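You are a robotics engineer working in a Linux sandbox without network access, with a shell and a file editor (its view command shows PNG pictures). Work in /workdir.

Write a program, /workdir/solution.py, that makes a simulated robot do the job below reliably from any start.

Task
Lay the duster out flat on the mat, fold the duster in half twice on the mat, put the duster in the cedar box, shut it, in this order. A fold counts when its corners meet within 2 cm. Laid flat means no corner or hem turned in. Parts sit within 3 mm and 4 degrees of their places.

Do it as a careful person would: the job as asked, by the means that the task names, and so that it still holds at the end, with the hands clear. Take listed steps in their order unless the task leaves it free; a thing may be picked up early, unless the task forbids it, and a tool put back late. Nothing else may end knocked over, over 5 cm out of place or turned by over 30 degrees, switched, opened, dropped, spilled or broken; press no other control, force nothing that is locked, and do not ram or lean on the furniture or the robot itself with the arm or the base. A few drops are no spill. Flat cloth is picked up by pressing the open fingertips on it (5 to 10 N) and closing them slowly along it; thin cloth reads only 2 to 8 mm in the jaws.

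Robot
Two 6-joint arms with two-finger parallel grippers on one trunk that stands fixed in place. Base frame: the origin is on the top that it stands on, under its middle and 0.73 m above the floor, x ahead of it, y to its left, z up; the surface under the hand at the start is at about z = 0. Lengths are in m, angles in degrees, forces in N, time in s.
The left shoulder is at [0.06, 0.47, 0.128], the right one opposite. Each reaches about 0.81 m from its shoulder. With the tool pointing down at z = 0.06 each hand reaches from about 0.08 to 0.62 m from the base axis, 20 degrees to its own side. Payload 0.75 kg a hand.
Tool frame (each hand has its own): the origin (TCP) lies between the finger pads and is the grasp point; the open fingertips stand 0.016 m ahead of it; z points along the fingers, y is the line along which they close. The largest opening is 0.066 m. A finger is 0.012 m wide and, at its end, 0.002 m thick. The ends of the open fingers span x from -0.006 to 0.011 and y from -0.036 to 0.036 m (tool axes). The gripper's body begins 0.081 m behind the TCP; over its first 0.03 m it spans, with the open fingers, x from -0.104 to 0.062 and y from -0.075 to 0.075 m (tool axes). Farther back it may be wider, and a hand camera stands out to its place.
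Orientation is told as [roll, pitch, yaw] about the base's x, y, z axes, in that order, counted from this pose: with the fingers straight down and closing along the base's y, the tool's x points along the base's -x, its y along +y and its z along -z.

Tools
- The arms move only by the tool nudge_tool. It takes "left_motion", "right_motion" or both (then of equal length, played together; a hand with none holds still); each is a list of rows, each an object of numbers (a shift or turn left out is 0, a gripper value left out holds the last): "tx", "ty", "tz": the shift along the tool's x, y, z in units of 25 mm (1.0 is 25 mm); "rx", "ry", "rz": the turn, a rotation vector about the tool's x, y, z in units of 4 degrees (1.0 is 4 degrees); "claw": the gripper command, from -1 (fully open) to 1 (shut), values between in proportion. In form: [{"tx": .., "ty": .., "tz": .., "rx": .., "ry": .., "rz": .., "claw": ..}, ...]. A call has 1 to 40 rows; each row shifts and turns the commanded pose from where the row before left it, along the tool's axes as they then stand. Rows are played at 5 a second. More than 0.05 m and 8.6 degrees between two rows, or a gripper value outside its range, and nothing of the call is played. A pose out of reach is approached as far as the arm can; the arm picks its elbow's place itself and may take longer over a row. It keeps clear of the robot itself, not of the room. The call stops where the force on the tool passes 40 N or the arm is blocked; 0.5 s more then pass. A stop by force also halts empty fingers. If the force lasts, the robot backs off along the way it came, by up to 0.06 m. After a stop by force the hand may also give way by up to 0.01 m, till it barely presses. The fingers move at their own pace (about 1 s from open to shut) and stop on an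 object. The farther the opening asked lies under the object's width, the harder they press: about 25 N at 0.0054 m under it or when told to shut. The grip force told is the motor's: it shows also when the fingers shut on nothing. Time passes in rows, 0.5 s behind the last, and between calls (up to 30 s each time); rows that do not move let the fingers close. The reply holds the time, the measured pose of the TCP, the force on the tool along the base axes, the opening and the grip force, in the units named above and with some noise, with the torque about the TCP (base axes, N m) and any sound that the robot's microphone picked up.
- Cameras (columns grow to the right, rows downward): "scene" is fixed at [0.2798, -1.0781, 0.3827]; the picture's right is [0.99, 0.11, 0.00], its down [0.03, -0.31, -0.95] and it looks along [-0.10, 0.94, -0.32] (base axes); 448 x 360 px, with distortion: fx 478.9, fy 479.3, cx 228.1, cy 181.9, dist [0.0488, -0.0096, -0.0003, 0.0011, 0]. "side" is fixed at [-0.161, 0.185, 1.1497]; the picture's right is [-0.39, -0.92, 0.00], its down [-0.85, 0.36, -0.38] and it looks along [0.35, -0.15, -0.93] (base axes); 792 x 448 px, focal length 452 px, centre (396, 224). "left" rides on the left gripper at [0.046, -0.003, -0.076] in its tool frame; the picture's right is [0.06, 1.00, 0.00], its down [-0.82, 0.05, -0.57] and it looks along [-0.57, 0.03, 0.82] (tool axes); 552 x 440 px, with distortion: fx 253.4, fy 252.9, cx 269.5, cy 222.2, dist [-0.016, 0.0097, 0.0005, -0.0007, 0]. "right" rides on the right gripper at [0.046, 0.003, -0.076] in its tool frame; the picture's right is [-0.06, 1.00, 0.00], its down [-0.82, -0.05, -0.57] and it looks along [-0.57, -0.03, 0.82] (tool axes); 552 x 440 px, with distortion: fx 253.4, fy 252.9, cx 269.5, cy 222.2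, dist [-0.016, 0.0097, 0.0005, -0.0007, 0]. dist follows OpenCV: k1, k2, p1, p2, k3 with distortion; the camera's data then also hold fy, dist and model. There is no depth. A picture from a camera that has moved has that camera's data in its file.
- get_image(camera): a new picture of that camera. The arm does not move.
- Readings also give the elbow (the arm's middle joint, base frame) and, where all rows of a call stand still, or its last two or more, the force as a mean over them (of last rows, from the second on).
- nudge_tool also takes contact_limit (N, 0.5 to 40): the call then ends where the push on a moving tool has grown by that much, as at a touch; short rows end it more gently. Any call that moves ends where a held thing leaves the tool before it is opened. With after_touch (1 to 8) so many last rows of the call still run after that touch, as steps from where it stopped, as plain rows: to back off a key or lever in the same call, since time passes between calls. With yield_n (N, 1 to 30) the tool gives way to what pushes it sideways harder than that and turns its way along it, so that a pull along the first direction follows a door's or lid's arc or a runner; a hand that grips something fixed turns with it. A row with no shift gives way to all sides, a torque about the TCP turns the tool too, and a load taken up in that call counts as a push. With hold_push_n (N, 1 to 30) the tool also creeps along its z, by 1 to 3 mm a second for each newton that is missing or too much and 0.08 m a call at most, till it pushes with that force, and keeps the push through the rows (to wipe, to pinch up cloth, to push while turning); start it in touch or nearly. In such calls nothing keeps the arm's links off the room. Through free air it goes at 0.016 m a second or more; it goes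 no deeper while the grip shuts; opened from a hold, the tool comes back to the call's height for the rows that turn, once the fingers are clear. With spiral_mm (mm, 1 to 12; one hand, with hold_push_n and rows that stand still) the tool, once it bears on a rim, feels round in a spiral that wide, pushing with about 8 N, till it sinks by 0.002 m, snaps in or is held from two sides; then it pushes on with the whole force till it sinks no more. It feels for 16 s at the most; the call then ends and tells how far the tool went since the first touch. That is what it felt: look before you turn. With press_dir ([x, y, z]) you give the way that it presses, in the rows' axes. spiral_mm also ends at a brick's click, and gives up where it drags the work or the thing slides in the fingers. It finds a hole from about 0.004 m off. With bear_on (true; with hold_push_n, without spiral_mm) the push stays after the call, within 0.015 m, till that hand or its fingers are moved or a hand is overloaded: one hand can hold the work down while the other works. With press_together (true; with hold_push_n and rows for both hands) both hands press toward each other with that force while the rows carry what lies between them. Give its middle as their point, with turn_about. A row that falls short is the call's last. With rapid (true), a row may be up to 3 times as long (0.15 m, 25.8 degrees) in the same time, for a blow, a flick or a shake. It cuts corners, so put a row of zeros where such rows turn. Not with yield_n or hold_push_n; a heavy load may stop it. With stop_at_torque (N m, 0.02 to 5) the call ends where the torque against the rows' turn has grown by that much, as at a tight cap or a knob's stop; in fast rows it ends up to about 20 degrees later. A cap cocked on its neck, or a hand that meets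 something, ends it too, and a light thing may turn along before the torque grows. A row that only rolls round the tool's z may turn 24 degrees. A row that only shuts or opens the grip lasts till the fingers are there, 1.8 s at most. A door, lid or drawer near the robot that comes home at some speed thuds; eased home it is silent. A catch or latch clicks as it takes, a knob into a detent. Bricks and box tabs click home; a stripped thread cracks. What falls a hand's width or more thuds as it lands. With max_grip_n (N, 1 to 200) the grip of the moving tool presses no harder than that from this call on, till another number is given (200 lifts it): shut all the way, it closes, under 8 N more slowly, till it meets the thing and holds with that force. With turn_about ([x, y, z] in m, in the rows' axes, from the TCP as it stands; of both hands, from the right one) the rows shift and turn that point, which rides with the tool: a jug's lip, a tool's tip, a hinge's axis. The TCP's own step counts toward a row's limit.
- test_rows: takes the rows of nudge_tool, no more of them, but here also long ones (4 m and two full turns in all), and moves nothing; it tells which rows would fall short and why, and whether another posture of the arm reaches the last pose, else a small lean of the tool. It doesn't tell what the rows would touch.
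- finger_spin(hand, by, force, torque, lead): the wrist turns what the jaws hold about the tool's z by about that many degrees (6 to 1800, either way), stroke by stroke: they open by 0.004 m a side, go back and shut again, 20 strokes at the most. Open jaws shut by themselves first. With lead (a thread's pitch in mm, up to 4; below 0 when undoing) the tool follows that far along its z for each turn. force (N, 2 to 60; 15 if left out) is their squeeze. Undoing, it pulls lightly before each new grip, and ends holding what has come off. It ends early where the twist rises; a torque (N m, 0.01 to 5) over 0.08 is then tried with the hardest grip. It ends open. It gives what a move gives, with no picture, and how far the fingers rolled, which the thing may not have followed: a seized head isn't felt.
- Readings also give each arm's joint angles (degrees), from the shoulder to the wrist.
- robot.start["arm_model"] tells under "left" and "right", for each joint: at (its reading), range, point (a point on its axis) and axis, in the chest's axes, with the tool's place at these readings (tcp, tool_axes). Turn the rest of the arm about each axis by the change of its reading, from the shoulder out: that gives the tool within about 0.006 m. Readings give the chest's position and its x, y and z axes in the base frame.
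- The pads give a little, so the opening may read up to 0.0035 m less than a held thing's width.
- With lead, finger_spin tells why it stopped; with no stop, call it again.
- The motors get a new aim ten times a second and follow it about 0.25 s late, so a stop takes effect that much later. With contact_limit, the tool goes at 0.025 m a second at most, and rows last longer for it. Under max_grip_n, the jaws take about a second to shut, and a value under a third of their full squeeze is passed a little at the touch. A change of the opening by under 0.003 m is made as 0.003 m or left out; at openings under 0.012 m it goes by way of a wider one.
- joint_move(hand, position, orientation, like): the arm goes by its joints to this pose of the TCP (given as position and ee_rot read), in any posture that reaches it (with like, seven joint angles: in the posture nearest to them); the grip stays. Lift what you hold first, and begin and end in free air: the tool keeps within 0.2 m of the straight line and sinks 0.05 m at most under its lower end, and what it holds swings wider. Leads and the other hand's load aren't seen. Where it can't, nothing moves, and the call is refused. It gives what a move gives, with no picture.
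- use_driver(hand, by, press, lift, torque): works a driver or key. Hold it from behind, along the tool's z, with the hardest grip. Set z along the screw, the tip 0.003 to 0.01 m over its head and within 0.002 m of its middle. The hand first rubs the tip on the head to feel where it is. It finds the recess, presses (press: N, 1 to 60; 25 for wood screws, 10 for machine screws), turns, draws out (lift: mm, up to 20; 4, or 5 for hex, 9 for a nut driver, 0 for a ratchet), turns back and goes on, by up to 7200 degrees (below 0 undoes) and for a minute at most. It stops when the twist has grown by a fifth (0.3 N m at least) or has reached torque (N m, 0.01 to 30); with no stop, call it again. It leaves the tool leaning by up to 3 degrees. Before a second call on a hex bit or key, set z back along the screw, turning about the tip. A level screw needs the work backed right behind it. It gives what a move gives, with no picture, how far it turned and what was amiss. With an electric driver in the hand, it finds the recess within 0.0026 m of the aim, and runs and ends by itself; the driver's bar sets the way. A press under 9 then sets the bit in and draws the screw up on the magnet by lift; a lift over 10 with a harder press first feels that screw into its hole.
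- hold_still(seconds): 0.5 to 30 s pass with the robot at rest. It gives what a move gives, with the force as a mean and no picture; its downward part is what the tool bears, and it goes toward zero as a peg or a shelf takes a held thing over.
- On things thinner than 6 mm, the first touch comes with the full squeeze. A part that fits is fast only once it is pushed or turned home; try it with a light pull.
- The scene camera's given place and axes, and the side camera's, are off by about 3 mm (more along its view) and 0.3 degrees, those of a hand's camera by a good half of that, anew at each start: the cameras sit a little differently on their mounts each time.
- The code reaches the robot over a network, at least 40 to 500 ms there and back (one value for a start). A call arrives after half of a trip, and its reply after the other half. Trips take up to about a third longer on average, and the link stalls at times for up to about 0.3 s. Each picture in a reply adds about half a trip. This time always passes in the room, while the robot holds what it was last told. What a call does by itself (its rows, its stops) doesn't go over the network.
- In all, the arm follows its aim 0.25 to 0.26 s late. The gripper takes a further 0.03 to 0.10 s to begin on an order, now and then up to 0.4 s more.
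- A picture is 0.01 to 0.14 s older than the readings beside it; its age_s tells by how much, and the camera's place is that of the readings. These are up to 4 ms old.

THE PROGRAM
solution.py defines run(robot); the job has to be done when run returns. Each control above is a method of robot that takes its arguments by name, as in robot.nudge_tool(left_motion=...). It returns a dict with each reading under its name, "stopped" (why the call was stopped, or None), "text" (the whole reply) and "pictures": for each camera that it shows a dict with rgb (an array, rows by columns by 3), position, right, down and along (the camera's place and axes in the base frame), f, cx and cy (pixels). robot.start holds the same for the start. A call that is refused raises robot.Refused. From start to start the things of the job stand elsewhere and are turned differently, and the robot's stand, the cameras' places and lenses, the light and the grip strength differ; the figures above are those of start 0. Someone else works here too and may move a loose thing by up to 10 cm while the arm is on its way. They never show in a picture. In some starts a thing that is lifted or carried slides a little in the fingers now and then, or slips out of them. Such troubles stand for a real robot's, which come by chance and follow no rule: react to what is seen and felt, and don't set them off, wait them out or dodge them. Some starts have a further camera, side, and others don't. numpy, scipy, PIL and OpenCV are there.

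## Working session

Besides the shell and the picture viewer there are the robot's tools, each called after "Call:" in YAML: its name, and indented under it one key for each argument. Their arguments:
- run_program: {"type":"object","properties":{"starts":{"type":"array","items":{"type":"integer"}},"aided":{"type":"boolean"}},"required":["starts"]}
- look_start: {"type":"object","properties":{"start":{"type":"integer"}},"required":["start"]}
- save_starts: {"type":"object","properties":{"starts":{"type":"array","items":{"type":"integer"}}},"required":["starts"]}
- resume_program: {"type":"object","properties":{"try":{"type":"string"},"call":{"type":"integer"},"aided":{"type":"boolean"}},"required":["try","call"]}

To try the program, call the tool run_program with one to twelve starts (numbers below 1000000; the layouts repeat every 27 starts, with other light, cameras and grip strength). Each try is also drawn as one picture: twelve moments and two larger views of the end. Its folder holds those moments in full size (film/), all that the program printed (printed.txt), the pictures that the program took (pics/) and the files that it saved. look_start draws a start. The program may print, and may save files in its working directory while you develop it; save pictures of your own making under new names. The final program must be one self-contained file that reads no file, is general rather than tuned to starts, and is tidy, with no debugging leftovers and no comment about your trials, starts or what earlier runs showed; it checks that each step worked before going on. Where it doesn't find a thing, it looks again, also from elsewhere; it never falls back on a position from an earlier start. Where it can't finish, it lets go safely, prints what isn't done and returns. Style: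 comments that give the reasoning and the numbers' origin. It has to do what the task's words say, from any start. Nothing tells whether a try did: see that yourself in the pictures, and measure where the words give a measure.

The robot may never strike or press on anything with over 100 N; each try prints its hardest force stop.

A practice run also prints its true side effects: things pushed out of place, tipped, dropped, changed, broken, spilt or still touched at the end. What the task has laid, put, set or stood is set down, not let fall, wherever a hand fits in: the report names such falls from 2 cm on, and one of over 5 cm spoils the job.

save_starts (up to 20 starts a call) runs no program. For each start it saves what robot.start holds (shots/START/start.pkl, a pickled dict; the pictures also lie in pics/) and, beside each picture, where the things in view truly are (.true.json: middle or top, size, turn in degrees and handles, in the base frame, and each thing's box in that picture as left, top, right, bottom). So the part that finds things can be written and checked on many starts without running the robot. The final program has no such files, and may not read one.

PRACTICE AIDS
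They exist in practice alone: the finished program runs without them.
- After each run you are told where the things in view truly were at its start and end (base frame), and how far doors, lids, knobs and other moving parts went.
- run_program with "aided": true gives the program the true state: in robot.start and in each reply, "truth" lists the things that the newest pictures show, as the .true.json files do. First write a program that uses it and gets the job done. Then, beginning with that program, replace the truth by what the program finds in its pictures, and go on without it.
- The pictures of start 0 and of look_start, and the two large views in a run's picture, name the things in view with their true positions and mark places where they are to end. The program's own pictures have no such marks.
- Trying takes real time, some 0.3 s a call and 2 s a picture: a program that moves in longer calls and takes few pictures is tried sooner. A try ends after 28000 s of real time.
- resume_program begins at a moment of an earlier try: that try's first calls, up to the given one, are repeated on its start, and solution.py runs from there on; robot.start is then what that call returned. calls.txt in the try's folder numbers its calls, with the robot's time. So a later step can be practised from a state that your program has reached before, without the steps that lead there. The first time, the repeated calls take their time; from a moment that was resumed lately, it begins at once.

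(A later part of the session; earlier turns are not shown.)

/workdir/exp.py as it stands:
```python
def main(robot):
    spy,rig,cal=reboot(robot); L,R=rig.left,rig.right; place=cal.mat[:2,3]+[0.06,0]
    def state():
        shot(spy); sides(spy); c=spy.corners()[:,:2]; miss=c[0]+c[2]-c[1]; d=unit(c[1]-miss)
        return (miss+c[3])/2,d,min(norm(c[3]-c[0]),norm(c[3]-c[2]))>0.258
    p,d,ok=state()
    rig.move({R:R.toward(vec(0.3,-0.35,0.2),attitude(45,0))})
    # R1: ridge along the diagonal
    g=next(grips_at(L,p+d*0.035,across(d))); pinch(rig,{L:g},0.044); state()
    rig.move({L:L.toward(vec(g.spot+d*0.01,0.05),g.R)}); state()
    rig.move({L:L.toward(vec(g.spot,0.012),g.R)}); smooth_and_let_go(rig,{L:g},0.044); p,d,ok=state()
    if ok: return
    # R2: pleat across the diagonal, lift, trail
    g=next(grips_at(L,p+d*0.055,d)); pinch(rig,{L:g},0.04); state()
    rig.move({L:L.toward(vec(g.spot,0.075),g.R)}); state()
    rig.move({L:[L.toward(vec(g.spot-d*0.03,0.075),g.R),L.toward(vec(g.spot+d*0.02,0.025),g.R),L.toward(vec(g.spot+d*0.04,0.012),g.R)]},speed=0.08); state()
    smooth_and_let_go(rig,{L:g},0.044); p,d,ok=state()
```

View /workdir/tmp/a.png

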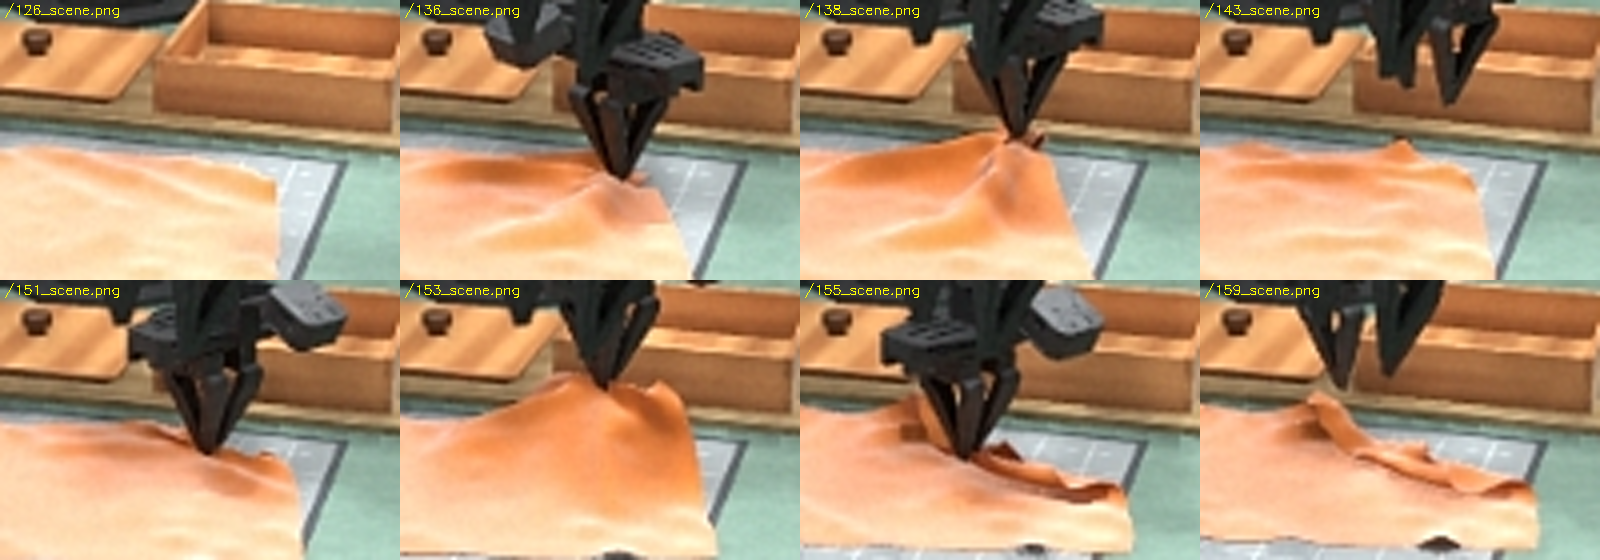

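```bash
cd /workdir; ls; wc -l src/*.py devh.py exp.py old_devh.py; cat src/10_base.py src/20_arm.py
```

```text
__pycache__
build.py
cal.py
calfit.py
crop.py
dev.py
devh.py
exp.py
lag.py
last.sh
mont.py
off.py
old_devh.py
outv.py
pics
prof.sh
rep.sh
runs
shots
show.sh
solution.py
src
start0
t1.py
tmp
topv.py
   93 src/10_base.py
  221 src/20_arm.py
   85 src/30_view.py
  173 src/40_mat.py
  111 src/50_cloth.py
  134 src/60_hands.py
  117 src/70_flat.py
   90 devh.py
   17 exp.py
  156 old_devh.py
 1197 total
import cv2
import numpy as np
from scipy import ndimage
from scipy.optimize import least_squares

# ---------------------------------------------------------------- geometry

UP = np.array([0.0, 0.0, 1.0])
FINGERS_DOWN = np.diag([-1.0, 1.0, -1.0])   # the tool's axes at roll = pitch = yaw = 0
TIP_AHEAD = 0.016                           # fingertips ahead of the TCP
FULL_OPENING = 0.066


class Trouble(Exception):
    """A step cannot be carried out as planned."""


def vec(*parts):
    return np.hstack(parts).astype(float)


def norm(v):
    return float(np.linalg.norm(v))


def unit(v):
    return np.asarray(v, float) / max(norm(v), 1e-12)


def heading(degrees):
    return vec(np.cos(np.radians(degrees)), np.sin(np.radians(degrees)))


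def bearing(v):
    return float(np.degrees(np.arctan2(v[1], v[0])))


def across(v):
    """The level vector a quarter turn to the left of v."""
    return vec(-v[1], v[0])


def wrap(angle, period=360.0):
    return (angle + period / 2) % period - period / 2


def rotation(rotvec):
    return cv2.Rodrigues(np.asarray(rotvec, float))[0]


def rotvec_of(R):
    axis = 0.5 * vec(R[2, 1] - R[1, 2], R[0, 2] - R[2, 0], R[1, 0] - R[0, 1])
    cosine = (np.trace(R) - 1) / 2
    if cosine < -0.99:
        return cv2.Rodrigues(np.ascontiguousarray(R))[0].ravel()
    return unit(axis) * np.arctan2(norm(axis), cosine)


def spin(axis, degrees):
    return rotation(np.eye(3)["xyz".index(axis)] * np.radians(degrees))


def pose_of(position, R):
    T = np.eye(4)
    T[:3, :3], T[:3, 3] = R, position
    return T


def inverse(T):
    return pose_of(-T[:3, :3].T @ T[:3, 3], T[:3, :3].T)


def shifted(T, by):
    return pose_of(T[:3, 3] + by, T[:3, :3])


def between(A, B, share):
    turn = rotvec_of(A[:3, :3].T @ B[:3, :3])
    return pose_of(A[:3, 3] + share * (B[:3, 3] - A[:3, 3]), A[:3, :3] @ rotation(share * turn))


def attitude(yaw, lean=0.0):
    """Fingers down, closing across the yaw, leaning toward the yaw: both tips stay level."""
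    return spin("z", yaw) @ spin("y", -lean) @ FINGERS_DOWN


def tip_pose(point, R):
    """The TCP's pose that puts the fingertips at this point."""
    return pose_of(point - TIP_AHEAD * R[:, 2], R)


def tip_of(T):
    return T[:3, 3] + TIP_AHEAD * T[:3, 2]
# ---------------------------------------------------------------- the arms

# Spread of an arm's errors: six joint offsets (rad), then the shift of its foot, the shift of
# its camera on the mount (m) and the camera's turn (rad).  The sizes are those of the data sheet:
# some millimetres and 2 to 6 degrees at the tool, mostly from the light wrist joints.
ERROR_SPREAD = vec(np.radians([0.5, 0.5, 0.5, 2.5, 2.5, 3.5]), [0.006] * 3, [0.002] * 3,
                   np.radians([0.2] * 3))


class Arm:
    """One arm: its readings, its kinematics and its calibration.

    Poses are true ones, in the frame that the mat's grid fixes, unless they are called 'read'.
    """

    def __init__(self, name, start):
        model = start["arm_model"][name]
        chest = pose_of(start["chest position"], np.array(start["chest axes"]).T)
        self.name = name
        self.joints = [i for i, axis in enumerate(model["axis"]) if any(axis)]
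        self.axes = [unit(chest[:3, :3] @ model["axis"][i]) for i in self.joints]
        self.points = [(chest @ vec(model["point"][i], 1))[:3] for i in self.joints]
        self.rest_angles = np.radians(model["at"])[self.joints]
        self.limits = np.radians(model["range"])[self.joints]
        left, _, right = np.linalg.svd(np.array(model["tool_axes"]).T)
        self.rest_pose = chest @ pose_of(model["tcp"], left @ right)
        self.shoulder = self.points[1]
        self.errors = np.zeros(len(ERROR_SPREAD))
        self.update(start)
        self.forget_command()

    def update(self, reply):
        roll, pitch, yaw = reply[self.name + "_ee_rot"]
        R = spin("z", yaw) @ spin("y", pitch) @ spin("x", roll) @ FINGERS_DOWN
        self.read_pose = pose_of(reply[self.name + "_position"], R)
        self.angles = np.radians(reply[self.name + "_joint angles"])[self.joints]
        self.width = reply[self.name + "_width"]
        self.force = vec(reply.get(self.name + "_mean force", reply[self.name + "_ft_force"]))

    def forget_command(self):
        """After a stop or a regulated push the robot goes on from where the tool is."""
        self.command, self.command_angles = self.read_pose, self.angles

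    def chain(self, angles):
        """The tool's pose at these joint angles, and the Jacobian there."""
        T, axes, points = np.eye(4), [], []
        for axis, point, change in zip(self.axes, self.points, angles - self.rest_angles):
            axes.append(T[:3, :3] @ axis)
            points.append(T[:3, :3] @ point + T[:3, 3])
            R = rotation(axis * change)
            T = T @ pose_of(point - R @ point, R)
        T = T @ self.rest_pose
        return T, np.hstack([np.cross(axes, T[:3, 3] - points), axes]).T

    def correction(self, angles, errors=None):
        """What turns a read pose at these joint readings into the true one."""
        errors = self.errors if errors is None else errors
        true = shifted(self.chain(angles + errors[:6])[0], errors[6:9])
        return true @ inverse(self.chain(angles)[0])

    def camera_pose(self, angles, told, errors=None):
        errors = self.errors if errors is None else errors
        return self.correction(angles, errors) @ told @ pose_of(errors[9:12], rotation(errors[12:]))

    @property
    def pose(self):
        return self.correction(self.angles) @ self.read_pose

    @property
    def aim(self):
        return self.correction(self.command_angles) @ self.command

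    @property
    def tip(self):
        return tip_of(self.pose)

    def solve(self, pose, near=None, margin=2.0):
        """Joint readings that truly give this pose, or None if it is out of reach."""
        goal = shifted(pose, -self.errors[6:9])
        if near is None:
            near = self.posture_toward(pose)
        angles = near + self.errors[:6]
        for _ in range(40):
            T, J = self.chain(angles)
            miss = vec(goal[:3, 3] - T[:3, 3], rotvec_of(goal[:3, :3] @ T[:3, :3].T))
            if norm(miss) < 2e-5:
                angles = angles - self.errors[:6]
                room = np.minimum(angles - self.limits[:, 0], self.limits[:, 1] - angles)
                # A nearly straight elbow can neither feel nor hold a height.
                bent = angles[2] > np.radians(15 + margin)
                return angles if bent and room.min() > np.radians(margin) else None
            step = np.linalg.solve(J.T @ J + 1e-6 * np.eye(6), J.T @ miss)
            angles = angles + step * min(1.0, 0.4 / np.abs(step).max())
        return None

    def posture_toward(self, pose):
        """An elbow-up posture that faces this pose, as a first guess for solve."""
        facing = bearing(pose[:3, 3] - self.shoulder)
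        roll = wrap(bearing(pose[:3, 1]) - 90 - facing)
        sense = np.sign(self.axes[0][2])
        return np.radians([sense * facing, 15, 90, 0, 75, -sense * roll])

    def reaches(self, pose, margin=6.0):
        return self.solve(pose, margin=margin) is not None

    def toward(self, point, R):
        """The fingertips at this point, leaning outward from R as far as the reach calls for."""
        axis = -vec(across(unit((point - self.shoulder)[:2])), 0)
        for lean in range(0, 58, 3):
            pose = tip_pose(point, rotation(axis * np.radians(lean)) @ R)
            if self.reaches(pose):
                return pose
        raise Trouble(f"the {self.name} arm does not reach {np.round(point, 3)}")

    def rows(self, track):
        """Rows for a list of (pose, opening), and the command that they leave."""
        rows, command, angles = [], self.command, self.command_angles
        for pose, opening in track:
            if pose is not None:
                angles = self.solve(pose, angles, margin=0.5)
                if angles is None:
                    raise Trouble(f"the {self.name} arm does not reach {np.round(pose[:3, 3], 3)}")
            goal = command if pose is None else inverse(self.correction(angles)) @ pose
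            step = inverse(command) @ goal
            amounts = vec(step[:3, 3] / 0.025, np.degrees(rotvec_of(step[:3, :3])) / 4)
            rows.append(dict(zip(("tx", "ty", "tz", "rx", "ry", "rz"), amounts.round(5).tolist())))
            if opening is not None:
                rows[-1]["claw"] = float(np.clip(1 - 2 * opening / FULL_OPENING, -1, 1))
            command = goal
        return rows, command, angles


class Rig:
    """Both arms and the cameras."""

    ROWS_PER_SECOND = 5
    MOST_ROWS = 40

    def __init__(self, robot):
        self.robot = robot
        self.left, self.right = Arm("left", robot.start), Arm("right", robot.start)
        self.arms = (self.left, self.right)

    def other(self, arm):
        return self.left if arm is self.right else self.right

    def take(self, reply):
        for arm in self.arms:
            arm.update(reply)
        return reply

    def play(self, tracks, **options):
        """Plays {arm: [(pose or None, opening or None), ...]}; tells why it stopped, or None."""
        count = max(len(track) for track in tracks.values())
        tracks = {arm: track + [(None, None)] * (count - len(track)) for arm, track in tracks.items()}
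        if count > self.MOST_ROWS:
            for arm, track in tracks.items():
                arm.rows(track)             # nothing moves unless all of it is within reach
        for first in range(0, count, self.MOST_ROWS):
            plans = {arm: arm.rows(track[first:first + self.MOST_ROWS]) for arm, track in tracks.items()}
            motions = {arm.name + "_motion": plan[0] for arm, plan in plans.items()}
            reply = self.take(self.robot.nudge_tool(**motions, **options))
            stopped = reply["stopped"] or ("out of reach" if "out of reach" in reply["text"] else None)
            for arm, (_, command, angles) in plans.items():
                arm.command, arm.command_angles = command, angles
                if stopped or "hold_push_n" in options:
                    arm.forget_command()
            if stopped:
                return stopped
        return None

    def move(self, ways, speed=0.18, opening=None, **options):
        """Moves {arm: pose or list of poses} in step along straight lines, easing in and out."""
        ways = {arm: [arm.aim] + (way if isinstance(way, list) else [way]) for arm, way in ways.items()}
        times = [0.0]
        for leg in range(len(next(iter(ways.values()))) - 1):
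            steps = [inverse(way[leg]) @ way[leg + 1] for way in ways.values()]
            # 38 degrees a second stays under the 8.6 degrees that a row may turn.
            times.append(times[-1] + max(1e-4, *(max(norm(step[:3, 3]) / speed,
                         np.degrees(norm(rotvec_of(step[:3, :3]))) / 38) for step in steps)))
        count = int(np.ceil(times[-1] * self.ROWS_PER_SECOND + 1.5))
        pace = np.minimum(1, np.minimum(np.arange(count) + 1, count - np.arange(count)) / 2)
        moments = np.cumsum(pace) / pace.sum() * times[-1]
        places = np.interp(moments, times, np.arange(len(times)))
        legs = np.minimum(places.astype(int), len(times) - 2)
        tracks = {arm: [(between(way[leg], way[leg + 1], place - leg), opening)
                        for leg, place in zip(legs, places)] for arm, way in ways.items()}
        return self.play(tracks, **options)

    def follow(self, stages, **options):
        """Moves through a list of {arm: pose}."""
        return self.move({arm: [stage[arm] for stage in stages] for arm in stages[0]}, **options)

    def allows(self, stages):
        """Whether the arms get through a list of {arm: pose} without meeting the robot itself."""
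        try:
            motions = {arm.name + "_motion": arm.rows([(stage[arm], None) for stage in stages])[0]
                       for arm in stages[0]}
            text = self.robot.test_rows(**motions)["text"]
        except (Trouble, self.robot.Refused):
            return False
        return "short" not in text

    def settle(self, goals, within=0.0015, tries=3):
        """Friction leaves the soft joints short of their aim: aims past it by what is missing."""
        for _ in range(tries):
            misses = {arm: (goal[:3, 3] - arm.pose[:3, 3], goal[:3, :3] @ arm.pose[:3, :3].T)
                      for arm, goal in goals.items()}
            tracks = {arm: [(pose_of(arm.aim[:3, 3] + shift, turn @ arm.aim[:3, :3]), None), (None, None)]
                      for arm, (shift, turn) in misses.items()
                      if max(norm(shift), 0.2 * norm(rotvec_of(turn))) > within}
            if not tracks:
                return
            self.play(tracks)

    def jaws(self, arms, opening, rows=2, **options):
        return self.play({arm: [(None, opening)] * rows for arm in arms}, **options)

    def look(self, arm):
        picture = self.robot.get_image(camera=arm.name)["pictures"][arm.name]
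        return View(picture, arm)
```

```bash
cd /workdir; cat src/30_view.py src/40_mat.py
```

```text
# ---------------------------------------------------------------- pictures

def sample(image, pixels):
    """The image's values at an array of (column, row) places; NaN outside of it."""
    flat = pixels.reshape(-1, 2).astype(np.float32)
    count = len(flat)
    flat = np.vstack([flat, np.zeros((-count % 1000, 2), np.float32)]).reshape(-1, 1000, 2)
    values = cv2.remap(image, flat, None, cv2.INTER_LINEAR, borderValue=(np.nan,) * 3)
    return values.reshape(-1, *image.shape[2:])[:count].reshape(pixels.shape[:-1] + image.shape[2:])


def disc(radius):
    return cv2.getStructuringElement(cv2.MORPH_ELLIPSE, (2 * radius + 1,) * 2)


def grow(mask, radius):
    return cv2.dilate(mask.astype(np.uint8), disc(radius)) > 0


def shrink(mask, radius):
    return ~grow(~mask, radius)


def blur(image, sigma):
    return cv2.GaussianBlur(image.astype(np.float32), (0, 0), sigma)


class View:
    """A picture with its camera's true pose."""

    def __init__(self, picture, arm=None):
        self.rgb = blur(picture["rgb"], 0.7)
        self.focal = vec(picture["f"], picture.get("fy", picture["f"]))
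        self.middle = vec(picture["cx"], picture["cy"])
        self.distortion = vec(picture.get("dist", np.zeros(5)))
        left, _, right = np.linalg.svd(np.array([picture[k] for k in ("right", "down", "along")]).T)
        self.told = self.pose = pose_of(picture["position"], left @ right)
        self.arm = arm
        if arm is not None:
            self.angles, self.tool = arm.angles, arm.pose
            self.pose = arm.camera_pose(self.angles, self.told)

    def project(self, points, pose=None):
        pose = self.pose if pose is None else pose
        q = (points - pose[:3, 3]) @ pose[:3, :3]
        x, y = (q[..., i] / np.maximum(q[..., 2], 1e-3) for i in (0, 1))
        r2 = np.minimum(x * x + y * y, 3.0)     # the lens model holds within the picture only
        k1, k2, p1, p2, k3 = self.distortion
        k = 1 + r2 * (k1 + r2 * (k2 + r2 * k3))
        bent = np.stack([x * k + 2 * p1 * x * y + p2 * (r2 + 2 * x * x),
                         y * k + 2 * p2 * x * y + p1 * (r2 + 2 * y * y)], -1)
        pixels = np.clip(bent * self.focal + self.middle, -1e4, 1e4)
        return np.where(q[..., 2:] > 1e-3, pixels, -1e4)

    def rays(self, pixels):
        """Directions in the camera's own axes."""
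        K = np.array([[self.focal[0], 0, self.middle[0]], [0, self.focal[1], self.middle[1]], [0, 0, 1]])
        flat = cv2.undistortPoints(np.asarray(pixels, float).reshape(-1, 1, 2), K, self.distortion)
        return np.c_[flat.reshape(-1, 2), np.ones(len(flat))]

    def on_level(self, pixels, height=0.0):
        return hit_level(self.pose, self.rays(pixels), height)


def hit_level(pose, rays, height=0.0):
    """Where a camera's rays meet the level at this height."""
    rays = rays @ pose[:3, :3].T
    return pose[:3, 3] + rays * ((height - pose[2, 3]) / np.minimum(rays[:, 2:], -1e-3))


class Chart:
    """A square map of the bench seen from above: rows run along x and columns along y."""

    def __init__(self, middle, size, cell):
        self.cell = cell
        self.origin = np.asarray(middle[:2], float) - size / 2
        steps = np.arange(round(size / cell) + 1) * cell
        self.places = self.origin + np.stack(np.meshgrid(steps, steps, indexing="ij"), -1)

    def draw(self, view, image, height=0.0, pose=None):
        points = np.dstack([self.places, np.full(self.places.shape[:2], height)])
        return sample(image.astype(np.float32), view.project(points, pose))

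    def at(self, layer, places):
        return sample(layer.astype(np.float32), ((places - self.origin) / self.cell)[..., ::-1])
# ---------------------------------------------------------------- the mat as a yardstick

# The cutting mat is 0.40 m square, with light lines every 40 mm and a dark rim 8 mm wide.
MAT_SIZE = 0.40
MAT_LINES = np.arange(-4, 5) * 0.04
MAT_RIM = MAT_SIZE / 2 - 0.004


def mat_marks():
    """Points on the lines, clear of their crossings: place, normal, and +1 if light, -1 if dark."""
    along = vec(np.add.outer(MAT_LINES[:-1], [0.012, 0.028]).ravel(), -0.172, 0.172)
    marks = [(np.roll([offset, spot], axis), np.roll([1, 0], axis), 1 if abs(offset) < MAT_RIM else -1)
             for axis in (0, 1) for offset in vec(MAT_LINES, -MAT_RIM, MAT_RIM) for spot in along]
    places, normals, signs = (np.array(column, float) for column in zip(*marks))
    return np.pad(places, ((0, 0), (0, 1))), np.pad(normals, ((0, 0), (0, 1))), signs


def grey_shades(view):
    """Log brightness, without the black fingers and the warm-coloured cloth and wood."""
    rgb = blur(view.rgb, 1.2)
    brightest = rgb.max(2)
    black = brightest < 0.27 * np.percentile(brightest, 80)
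    warm = rgb[..., 0] - rgb[..., 2] > 0.35 * brightest
    return np.where(grow(black | warm, 1), np.nan, np.log(view.rgb.mean(2) + 4)).astype(np.float32)


def grid_attitude(view, shades):
    """The camera's true attitude and the grid's yaw, from lines that must cross at right angles."""
    lines = cv2.createLineSegmentDetector(scale=1.0, quant=0.7).detect(view.rgb.mean(2).astype(np.uint8))[0]
    if lines is None:
        return None
    ends = lines.reshape(-1, 2, 2)
    lengths = np.linalg.norm(ends[:, 0] - ends[:, 1], axis=1)
    clear = np.where(grow(np.isnan(shades), 3), np.nan, 0).astype(np.float32)
    steep = (view.rays(ends.mean(1)) @ view.pose[:3, :3].T)[:, 2] < -0.5
    keep = (lengths > 10) & np.isfinite(sample(clear, ends.mean(1))) & steep
    if keep.sum() < 20:
        return None
    planes = np.cross(view.rays(ends[keep, 0]), view.rays(ends[keep, 1])) @ view.pose[:3, :3].T
    best = (0.0, None, None)
    for tilt in np.radians(np.mgrid[-10:10.1:0.5, -10:10.1:0.5].reshape(2, -1).T):
        turn = rotation(vec(tilt, 0))
        level = planes @ turn.T
        fourfold = np.exp(4j * np.arctan2(level[:, 1], level[:, 0]))
        mean = np.sum(lengths[keep] * fourfold)
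        for width in (0.4, 0.1):
            agree = lengths[keep] / (1 + (np.angle(fourfold / mean) / width) ** 2)
            mean = np.sum(agree * fourfold)
        if agree.sum() > best[0]:
            best = (agree.sum(), turn @ view.pose[:3, :3], np.degrees(np.angle(mean)) / 4)
    return best[1:]


def rough_mat_fit(view, shades, mat=None):
    """The camera's pose over the mat to some millimetres, by sliding the grid over a top view."""
    found = grid_attitude(view, shades)
    if found is None:
        return None
    R, yaw = found
    if mat is not None:
        yaw = bearing(mat[:3, 0]) + wrap(yaw - bearing(mat[:3, 0]), 90)
    # The hand is turned about its fingertips, which the readings place well.
    tcp = view.arm.pose[:3, 3]
    camera = pose_of(tcp + R @ view.pose[:3, :3].T @ (view.pose[:3, 3] - tcp), R)
    camera = pose_of(np.zeros(3), spin("z", -yaw)) @ camera
    chart = Chart(camera[:3, 3], 1.3, 0.002)
    top = chart.draw(view, shades, pose=camera)
    places, normals, signs = mat_marks()
    score = 0
    for axis in (0, 1):
        for sign, reach, most in ((1, 3, 0.08), (-1, 4, 0.3)):
            ridge = np.minimum(*(sign * (top - np.roll(top, by, axis)) for by in (reach, -reach)))
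            ridge = blur(np.clip(np.nan_to_num(ridge), 0, most), 2.0)
            comb = np.zeros((201, 201), np.float32)
            cells = np.round(places[(normals[:, axis] > 0) & (signs == sign), :2] / chart.cell).astype(int)
            comb[tuple(cells.T + 100)] = 1
            score = score + cv2.filter2D(ridge - blur(ridge, 10), -1, comb, borderType=cv2.BORDER_CONSTANT)
    if mat is not None:
        expected = spin("z", -yaw)[:2, :2] @ mat[:2, 3]
        score = np.where(np.linalg.norm(chart.places - expected, axis=2) < 0.07, score, -1)
    middle = chart.places[np.unravel_index(np.argmax(score), score.shape)]
    return shifted(camera, -vec(middle, 0))


def fine_mat_fit(view, shades, camera, reaches=(0.012, 0.008, 0.004, 0.003)):
    """Fits the camera's pose over the mat to the lines; gives it and its covariance, or None."""
    places, normals, signs = mat_marks()
    beside = np.where(signs > 0, 0.005, 0.008)[:, None, None] * normals[:, None]
    for reach in reaches:
        offsets = np.arange(-reach, reach + 1e-6, 0.0005)
        probes = places[:, None] + normals[:, None] * offsets[:, None]
        on, before, behind = (sample(shades, view.project(probes + k * beside, camera)) for k in (0, -1, 1))
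        ridge = np.minimum((on - before) * signs[:, None], (on - behind) * signs[:, None])
        whole = np.isfinite(ridge).all(1)
        ridge = cv2.GaussianBlur(np.nan_to_num(ridge), (5, 1), 0)
        peak, height = ridge.argmax(1), ridge.max(1)
        seen = whole & (height > np.where(signs > 0, 0.03, 0.12)) & (peak > 0) & (peak < len(offsets) - 1)
        if min(np.sum(seen & (normals[:, axis] > 0)) for axis in (0, 1)) < 15:
            return None
        near_peak = np.abs(np.arange(len(offsets)) - peak[:, None]) < 8
        weights = (np.clip(ridge - 0.6 * height[:, None], 0, None) * near_peak)[seen]
        found = places[seen] + normals[seen] * (weights @ offsets / weights.sum(1))[:, None]
        rays = view.rays(view.project(found, camera))
        # 0.4 pixels, as they fall on the mat.
        distance = np.linalg.norm(places[seen] - camera[:3, 3], axis=1)
        spread = 0.4 * distance ** 2 / camera[2, 3] / view.focal[0] + 0.0002

        def misses(change):
            hits = hit_level(camera @ pose_of(change[:3], rotation(change[3:])), rays)
            return ((hits - places[seen]) * normals[seen]).sum(1) / spread

        fit = least_squares(misses, np.zeros(6), loss="soft_l1")
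        camera = camera @ pose_of(fit.x[:3], rotation(fit.x[3:]))
    # A grid that is one line off loses a rim; a bad fit leaves most marks off their lines.
    rim_shown = whole & (signs < 0)
    if np.median(np.abs(fit.fun)) > 0.4 or np.sum(seen & (signs < 0)) < max(8, 0.6 * rim_shown.sum()):
        return None
    return camera, np.linalg.inv(fit.jac.T @ fit.jac)


class Calibration:
    """Finds the mat and the arms' errors together, from the hand cameras' views of its grid."""

    def __init__(self, rig):
        self.rig = rig
        self.mat = None
        self.sights = []

    def count(self, arm):
        return sum(view.arm is arm for view, _, _ in self.sights)

    def add(self, view):
        shades = grey_shades(view)
        fit = None
        if self.count(view.arm) >= 3:
            fit = fine_mat_fit(view, shades, inverse(self.mat) @ view.pose)
        if fit is None:
            camera = rough_mat_fit(view, shades, self.mat)
            fit = camera is not None and fine_mat_fit(view, shades, camera)
        if not fit:
            return False
        camera, covariance = fit
        if self.mat is None:
            rough = view.pose @ inverse(camera)
            self.mat = pose_of(vec(rough[:2, 3], 0), spin("z", bearing(rough[:3, 0])))
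        # Play in the gears adds about 0.4 mm and 0.07 degrees that no fixed offset explains.
        covariance = covariance + np.diag(vec([0.0004] * 3, np.radians([0.07] * 3)) ** 2)
        self.sights.append((view, camera, np.linalg.cholesky(np.linalg.inv(covariance)).T))
        self.solve()
        view.pose = view.arm.camera_pose(view.angles, view.told)
        return True

    def solve(self):
        arms = self.rig.arms

        def unpack(x):
            errors = dict(zip(arms, x[3:].reshape(2, -1) * ERROR_SPREAD))
            return pose_of(vec(x[:2] * 0.01, 0), spin("z", x[2])), errors

        def misses(x):
            mat, errors = unpack(x)
            parts = [x[3:]]
            for view, camera, weight in self.sights:
                miss = inverse(mat @ camera) @ view.arm.camera_pose(view.angles, view.told, errors[view.arm])
                parts.append(weight @ vec(miss[:3, 3], rotvec_of(miss[:3, :3])))
            return np.concatenate(parts)

        guess = vec(self.mat[:2, 3] / 0.01, bearing(self.mat[:3, 0]), *(arm.errors / ERROR_SPREAD for arm in arms))
        fit = least_squares(misses, guess, loss="soft_l1", f_scale=2.5, max_nfev=8)
        self.mat, errors = unpack(fit.x)
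        for arm in arms:
            arm.errors = errors[arm]
        self.misses = np.abs(fit.fun[len(guess) - 3:]).reshape(-1, 6).max(1)
```

```bash
cd /workdir; cat src/50_cloth.py src/60_hands.py
```

```text
# ---------------------------------------------------------------- seeing the duster

SIDE = 0.27     # the duster's edge


def behind_fingers(points, camera, tool):
    """Which of these points the open fingers hide from their own hand's camera."""
    eye = (inverse(tool) @ camera)[:3, 3]
    rays = (points - camera[:3, 3]) @ tool[:3, :3]
    share = (np.sign(rays[..., 1]) * FULL_OPENING / 2 - eye[1]) / (rays[..., 1] + 1e-9)
    x, back = eye[0] + share * rays[..., 0], TIP_AHEAD - eye[2] - share * rays[..., 2]
    # A finger's inner face is a triangle that widens toward the palm; 4 mm are added all round.
    return (back > -0.004) & (x < 0.013 + 0.32 * back) & ((x > -0.005 - 0.2 * back) | (back > 0.06))


def sight_quality(points, view, camera, tool):
    """How steeply a hand's camera looks down on these points; 0 where it does not see them."""
    pixels = view.project(points, camera)
    inside = np.all((pixels > 3) & (pixels < np.array(view.rgb.shape[1::-1]) - 4), axis=-1)
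    steep = (camera[2, 3] - points[..., 2]) / np.linalg.norm(points - camera[:3, 3], axis=-1)
    return np.where(inside & (steep > 0.6) & ~behind_fingers(points, camera, tool), steep, 0)


def orangeness(view):
    """Log of red over green: about 0.6 on the duster, 0 on the mat and less on the bench."""
    return np.log((view.rgb[..., 0] + 3) / (view.rgb[..., 1] + 3))


class Outline:
    """The duster as seen from above, put together from several pictures."""

    CELL = 0.002

    def __init__(self, middle, barred=None):
        self.chart = Chart(middle, 1.0, self.CELL)
        self.points = np.dstack([self.chart.places, np.full(self.chart.places.shape[:2], 0.003)])
        self.quality = np.zeros(self.points.shape[:2])
        self.orange = np.zeros(self.points.shape[:2], np.float32)
        self.barred = barred(self.chart.places) if barred else self.quality > 0
        self.mask = None

    def add(self, view):
        quality = sight_quality(self.points, view, view.pose, view.tool)
        better = quality > self.quality
        self.quality[better] = quality[better]
        self.orange[better] = self.chart.draw(view, orangeness(view), 0.003)[better]
        cloth = grow(shrink((self.orange > 0.28) & ~self.barred, 1), 1)
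        # Parts that a finger cuts apart in the picture still belong together.
        labels, count = ndimage.label(cloth | (grow(cloth, 20) & (self.quality == 0)))
        sizes = np.bincount(labels[cloth], minlength=count + 1)
        big_enough = sizes.max() * self.CELL ** 2 > 0.03 * SIDE ** 2
        self.mask = ndimage.binary_fill_holes(cloth & (labels == sizes.argmax())) if big_enough else None

    def unseen(self):
        """Points that may be cloth and have not been in a picture."""
        blank = (self.quality == 0) & ~self.barred & ~self.mask
        return self.points[blank & grow(blank & grow(self.mask, 2), 20)]

    def close(self):
        """Traces the rim in steps of 2 mm, anticlockwise."""
        contours = cv2.findContours(self.mask.astype(np.uint8), cv2.RETR_EXTERNAL, cv2.CHAIN_APPROX_NONE)[0]
        rim = self.chart.places[tuple(max(contours, key=len)[:, 0, ::-1].T)]
        rim = ndimage.gaussian_filter1d(rim, 0.8, axis=0, mode="wrap")
        if cv2.contourArea(rim.astype(np.float32), oriented=True) < 0:
            rim = rim[::-1]
        rim = np.vstack([rim, rim[:1]])
        way = np.r_[0, np.cumsum(np.linalg.norm(np.diff(rim, axis=0), axis=1))]
        steps = np.arange(0, way[-1], self.CELL)
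        self.rim = np.stack([np.interp(steps, way, rim[:, axis]) for axis in (0, 1)], 1)
        self.middle = self.chart.places[self.mask].mean(0)
        self.openness = self.mask.sum() * self.CELL ** 2 / SIDE ** 2
        self.depth = ndimage.distance_transform_edt(self.mask) * self.CELL
        return self

    def inside(self, places):
        """How far these places lie inside the rim."""
        return self.chart.at(self.depth, np.asarray(places, float))

    def arms_at(self, index, length):
        """The directions in which the rim runs on from a point, forward and backward."""
        steps = round(length / self.CELL)
        return [unit(self.rim[(index + by) % len(self.rim)] - self.rim[index]) for by in (steps, -steps)]

    def angles(self, length):
        """The inner angle at each point of the rim, between chords of this length."""
        ahead, behind = (np.roll(self.rim, by * round(length / self.CELL), 0) - self.rim for by in (-1, 1))
        return np.degrees(np.angle((behind @ [1, 1j]) / (ahead @ [1, 1j]))) % 360

    def corners(self):
        """The indices of the rim's outward corners."""
        angles = (self.angles(0.012) + self.angles(0.026)) / 2
        sharpest = angles == ndimage.minimum_filter1d(angles, 17, mode="wrap")
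        return np.flatnonzero(sharpest & (angles < 150))

    def stretch_of_rim(self, first, last):
        return self.rim[(first + np.arange((last - first) % len(self.rim) + 1)) % len(self.rim)]

    def hems(self):
        """Straight runs of the rim that may be whole hems, as (doubt, first index, last index)."""
        corners, angles, found = self.corners(), self.angles(0.026), []
        for first in corners:
            for last in corners:
                run = self.stretch_of_rim(first, last)
                length = norm(run[-1] - run[0])
                if not 0.6 * SIDE < length < 1.08 * SIDE or len(run) * self.CELL > 1.15 * length:
                    continue
                bow = np.abs((run - run[0]) @ across(unit(run[-1] - run[0]))).max()
                doubt = (abs(length - SIDE) / 0.025 + bow / 0.015
                         + np.abs(angles[[first, last]] - 90).sum() / 45)
                found.append((float(doubt), first, last))
        return sorted(found)
# ---------------------------------------------------------------- handling cloth

class Grip:
    """Where and how a hand pinches; 'slide' is the way it moves to keep one finger on its spot."""

    def __init__(self, spot, R, slide=(0.0, 0.0)):
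        self.spot, self.R, self.slide = vec(spot), R, vec(slide)

    def pose(self, height):
        return tip_pose(vec(self.spot, height), self.R)

    def shut(self, bite):
        """The same grip once the fingers have closed."""
        return Grip(self.spot + self.slide * (bite - 0.008) / 2, self.R, self.slide)

    def touch_height(self):
        """A leaning finger lands on a corner 8 mm from its middle; the cloth is 1 mm thick."""
        return 0.001 + 0.008 * np.sqrt(1 - self.R[2, 2] ** 2)


def grips_at(arm, spot, closing, slide=(0.0, 0.0)):
    """The ways to pinch here along this direction, with the easiest first."""
    facing = bearing(spot - arm.shoulder[:2])
    yaws = sorted((bearing(closing) + 90, bearing(closing) - 90), key=lambda yaw: abs(wrap(yaw - facing)))
    for yaw in yaws:
        for lean in (0, 10, -10, 20, -20, 30, -30, 38):
            grip = Grip(spot, attitude(yaw, lean), slide)
            if arm.reaches(grip.pose(0.0)) and arm.reaches(grip.pose(0.03)):
                yield grip
                break


def hold(arms, rows):
    return {arm: [(None, None)] * rows for arm in arms}


def approach(grips):
    """The stages that bring the hands to just over their spots."""
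    return [{arm: arm.toward(vec(grip.spot, 0.09), grip.R) for arm, grip in grips.items()},
            {arm: grip.pose(0.03) for arm, grip in grips.items()}]


def touch_down(rig, grips, opening, push):
    """Sets the fingertips on their spots with this force.

    The joints' friction shows in the force, so it is counted from what it reads on the way down.
    """
    stages = approach(grips)
    if rig.follow(stages, speed=0.22, opening=opening):
        raise Trouble("the way to the duster is blocked")
    rig.settle(stages[-1], within=0.002, tries=1)

    def sink(shifts, shares):
        rig.play({arm: [(shifted(arm.aim, shift * share), None) for share in shares] + [(None, None)] * 3
                  for arm, shift in shifts.items()})

    sink({arm: UP * (0.014 - arm.tip[2]) for arm in grips}, (0.4, 0.8, 1.0))
    idle = {arm: arm.force[2] for arm in grips}
    sink({arm: vec(0.8 * (grip.spot - arm.tip[:2]), grip.touch_height() - 0.001 - arm.tip[2])
          for arm, grip in grips.items()}, (0.6, 1.0))
    for _ in range(6):
        missing = {arm: push - arm.force[2] + idle[arm] for arm in grips}
        if max(missing.values()) < 1.5:
            break
        # The arm gives about 1 mm for 3 N.
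        sink({arm: -UP * min(lack / 3000, 0.002) for arm, lack in missing.items() if lack >= 1.5}, (1.0,))


def pinch(rig, grips, bite):
    """Presses the open fingertips on the cloth and closes them slowly; True if all hands hold."""
    touch_down(rig, grips, bite, push=6.0)
    aims = {arm: arm.aim for arm in grips}
    # The pleat giving way between the fingers can end a call early, so it may take several.
    for _ in range(5):
        now = min(bite, max(arm.width for arm in grips))
        openings = vec(np.linspace(now, 0, 2 + int(now / 0.005))[1:], 0, 0)
        closed = (bite - np.maximum(openings - 0.003, 0.003)) / 2
        if not rig.play({arm: [(shifted(aims[arm], vec(grip.slide, 0) * way), opening)
                               for way, opening in zip(closed, openings)] for arm, grip in grips.items()}):
            break
    return holding(grips)


def holding(arms):
    """Empty jaws read 0 and a pleat of one layer about 2 mm."""
    return all(0.0008 < arm.width < 0.02 for arm in arms)


def rise(rig, arms, height=0.09):
    low = [arm for arm in arms if arm.tip[2] < height - 0.01]
    if low:
        rig.move({arm: arm.toward(vec(tip_of(arm.aim)[:2], height), arm.aim[:3, :3]) for arm in low}, speed=0.15)


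def let_go(rig, arms, opening=0.04):
    """Sets down what the hands may hold, opens them and lifts them clear."""
    high = [arm for arm in arms if arm.tip[2] > 0.03 and holding([arm])]
    if high:
        rig.move({arm: arm.toward(vec(tip_of(arm.aim)[:2], 0.015), arm.aim[:3, :3]) for arm in high})
    rig.jaws(arms, opening, rows=4)
    rise(rig, arms)


def smooth_and_let_go(rig, grips, bite):
    """Opens the fingers while they press lightly, which irons the pleat out again."""
    rig.move({arm: shifted(arm.aim, UP * (0.002 - arm.tip[2])) for arm in grips}, speed=0.04)
    openings = vec(0, 0, np.linspace(0.006, bite, 6), bite)
    rig.play({arm: [(shifted(arm.aim, -vec(grip.slide, 0) * opening / 2), opening) for opening in openings]
              for arm, grip in grips.items()}, hold_push_n=3.5)
    rise(rig, grips)


def carried(grips, middle, height, turn=0.0, lean=None):
    """The hands' poses with their pinches moved as one to this middle, and turned about it."""
    before = np.mean([grip.spot for grip in grips.values()], axis=0)
    R = spin("z", turn)
    return {arm: arm.toward(vec(middle + R[:2, :2] @ (grip.spot - before), height),
                            R @ (grip.R if lean is None else attitude(bearing(grip.R[:, 1]) - 90, lean)))
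            for arm, grip in grips.items()}


def wipe(rig, strokes, push=3.5):
    """Drags shut fingertips over the cloth; strokes are {arm: (grip, shift)}."""
    grips = {arm: grip for arm, (grip, _) in strokes.items()}
    stages = approach(grips)
    if rig.follow(stages, speed=0.22, opening=0.0):
        raise Trouble("the way to the duster is blocked")
    rig.settle(stages[-1], within=0.002, tries=1)
    rig.move({arm: shifted(arm.aim, UP * (grip.touch_height() - arm.tip[2])) for arm, grip in grips.items()},
             speed=0.05)
    rows = int(max(norm(shift) for _, shift in strokes.values()) / 0.006) + 2
    rig.play({arm: [(shifted(arm.aim, vec(shift, 0) * share), None) for share in vec(0, np.linspace(0, 1, rows))]
              for arm, (_, shift) in strokes.items()}, hold_push_n=push)
    rise(rig, grips)
```

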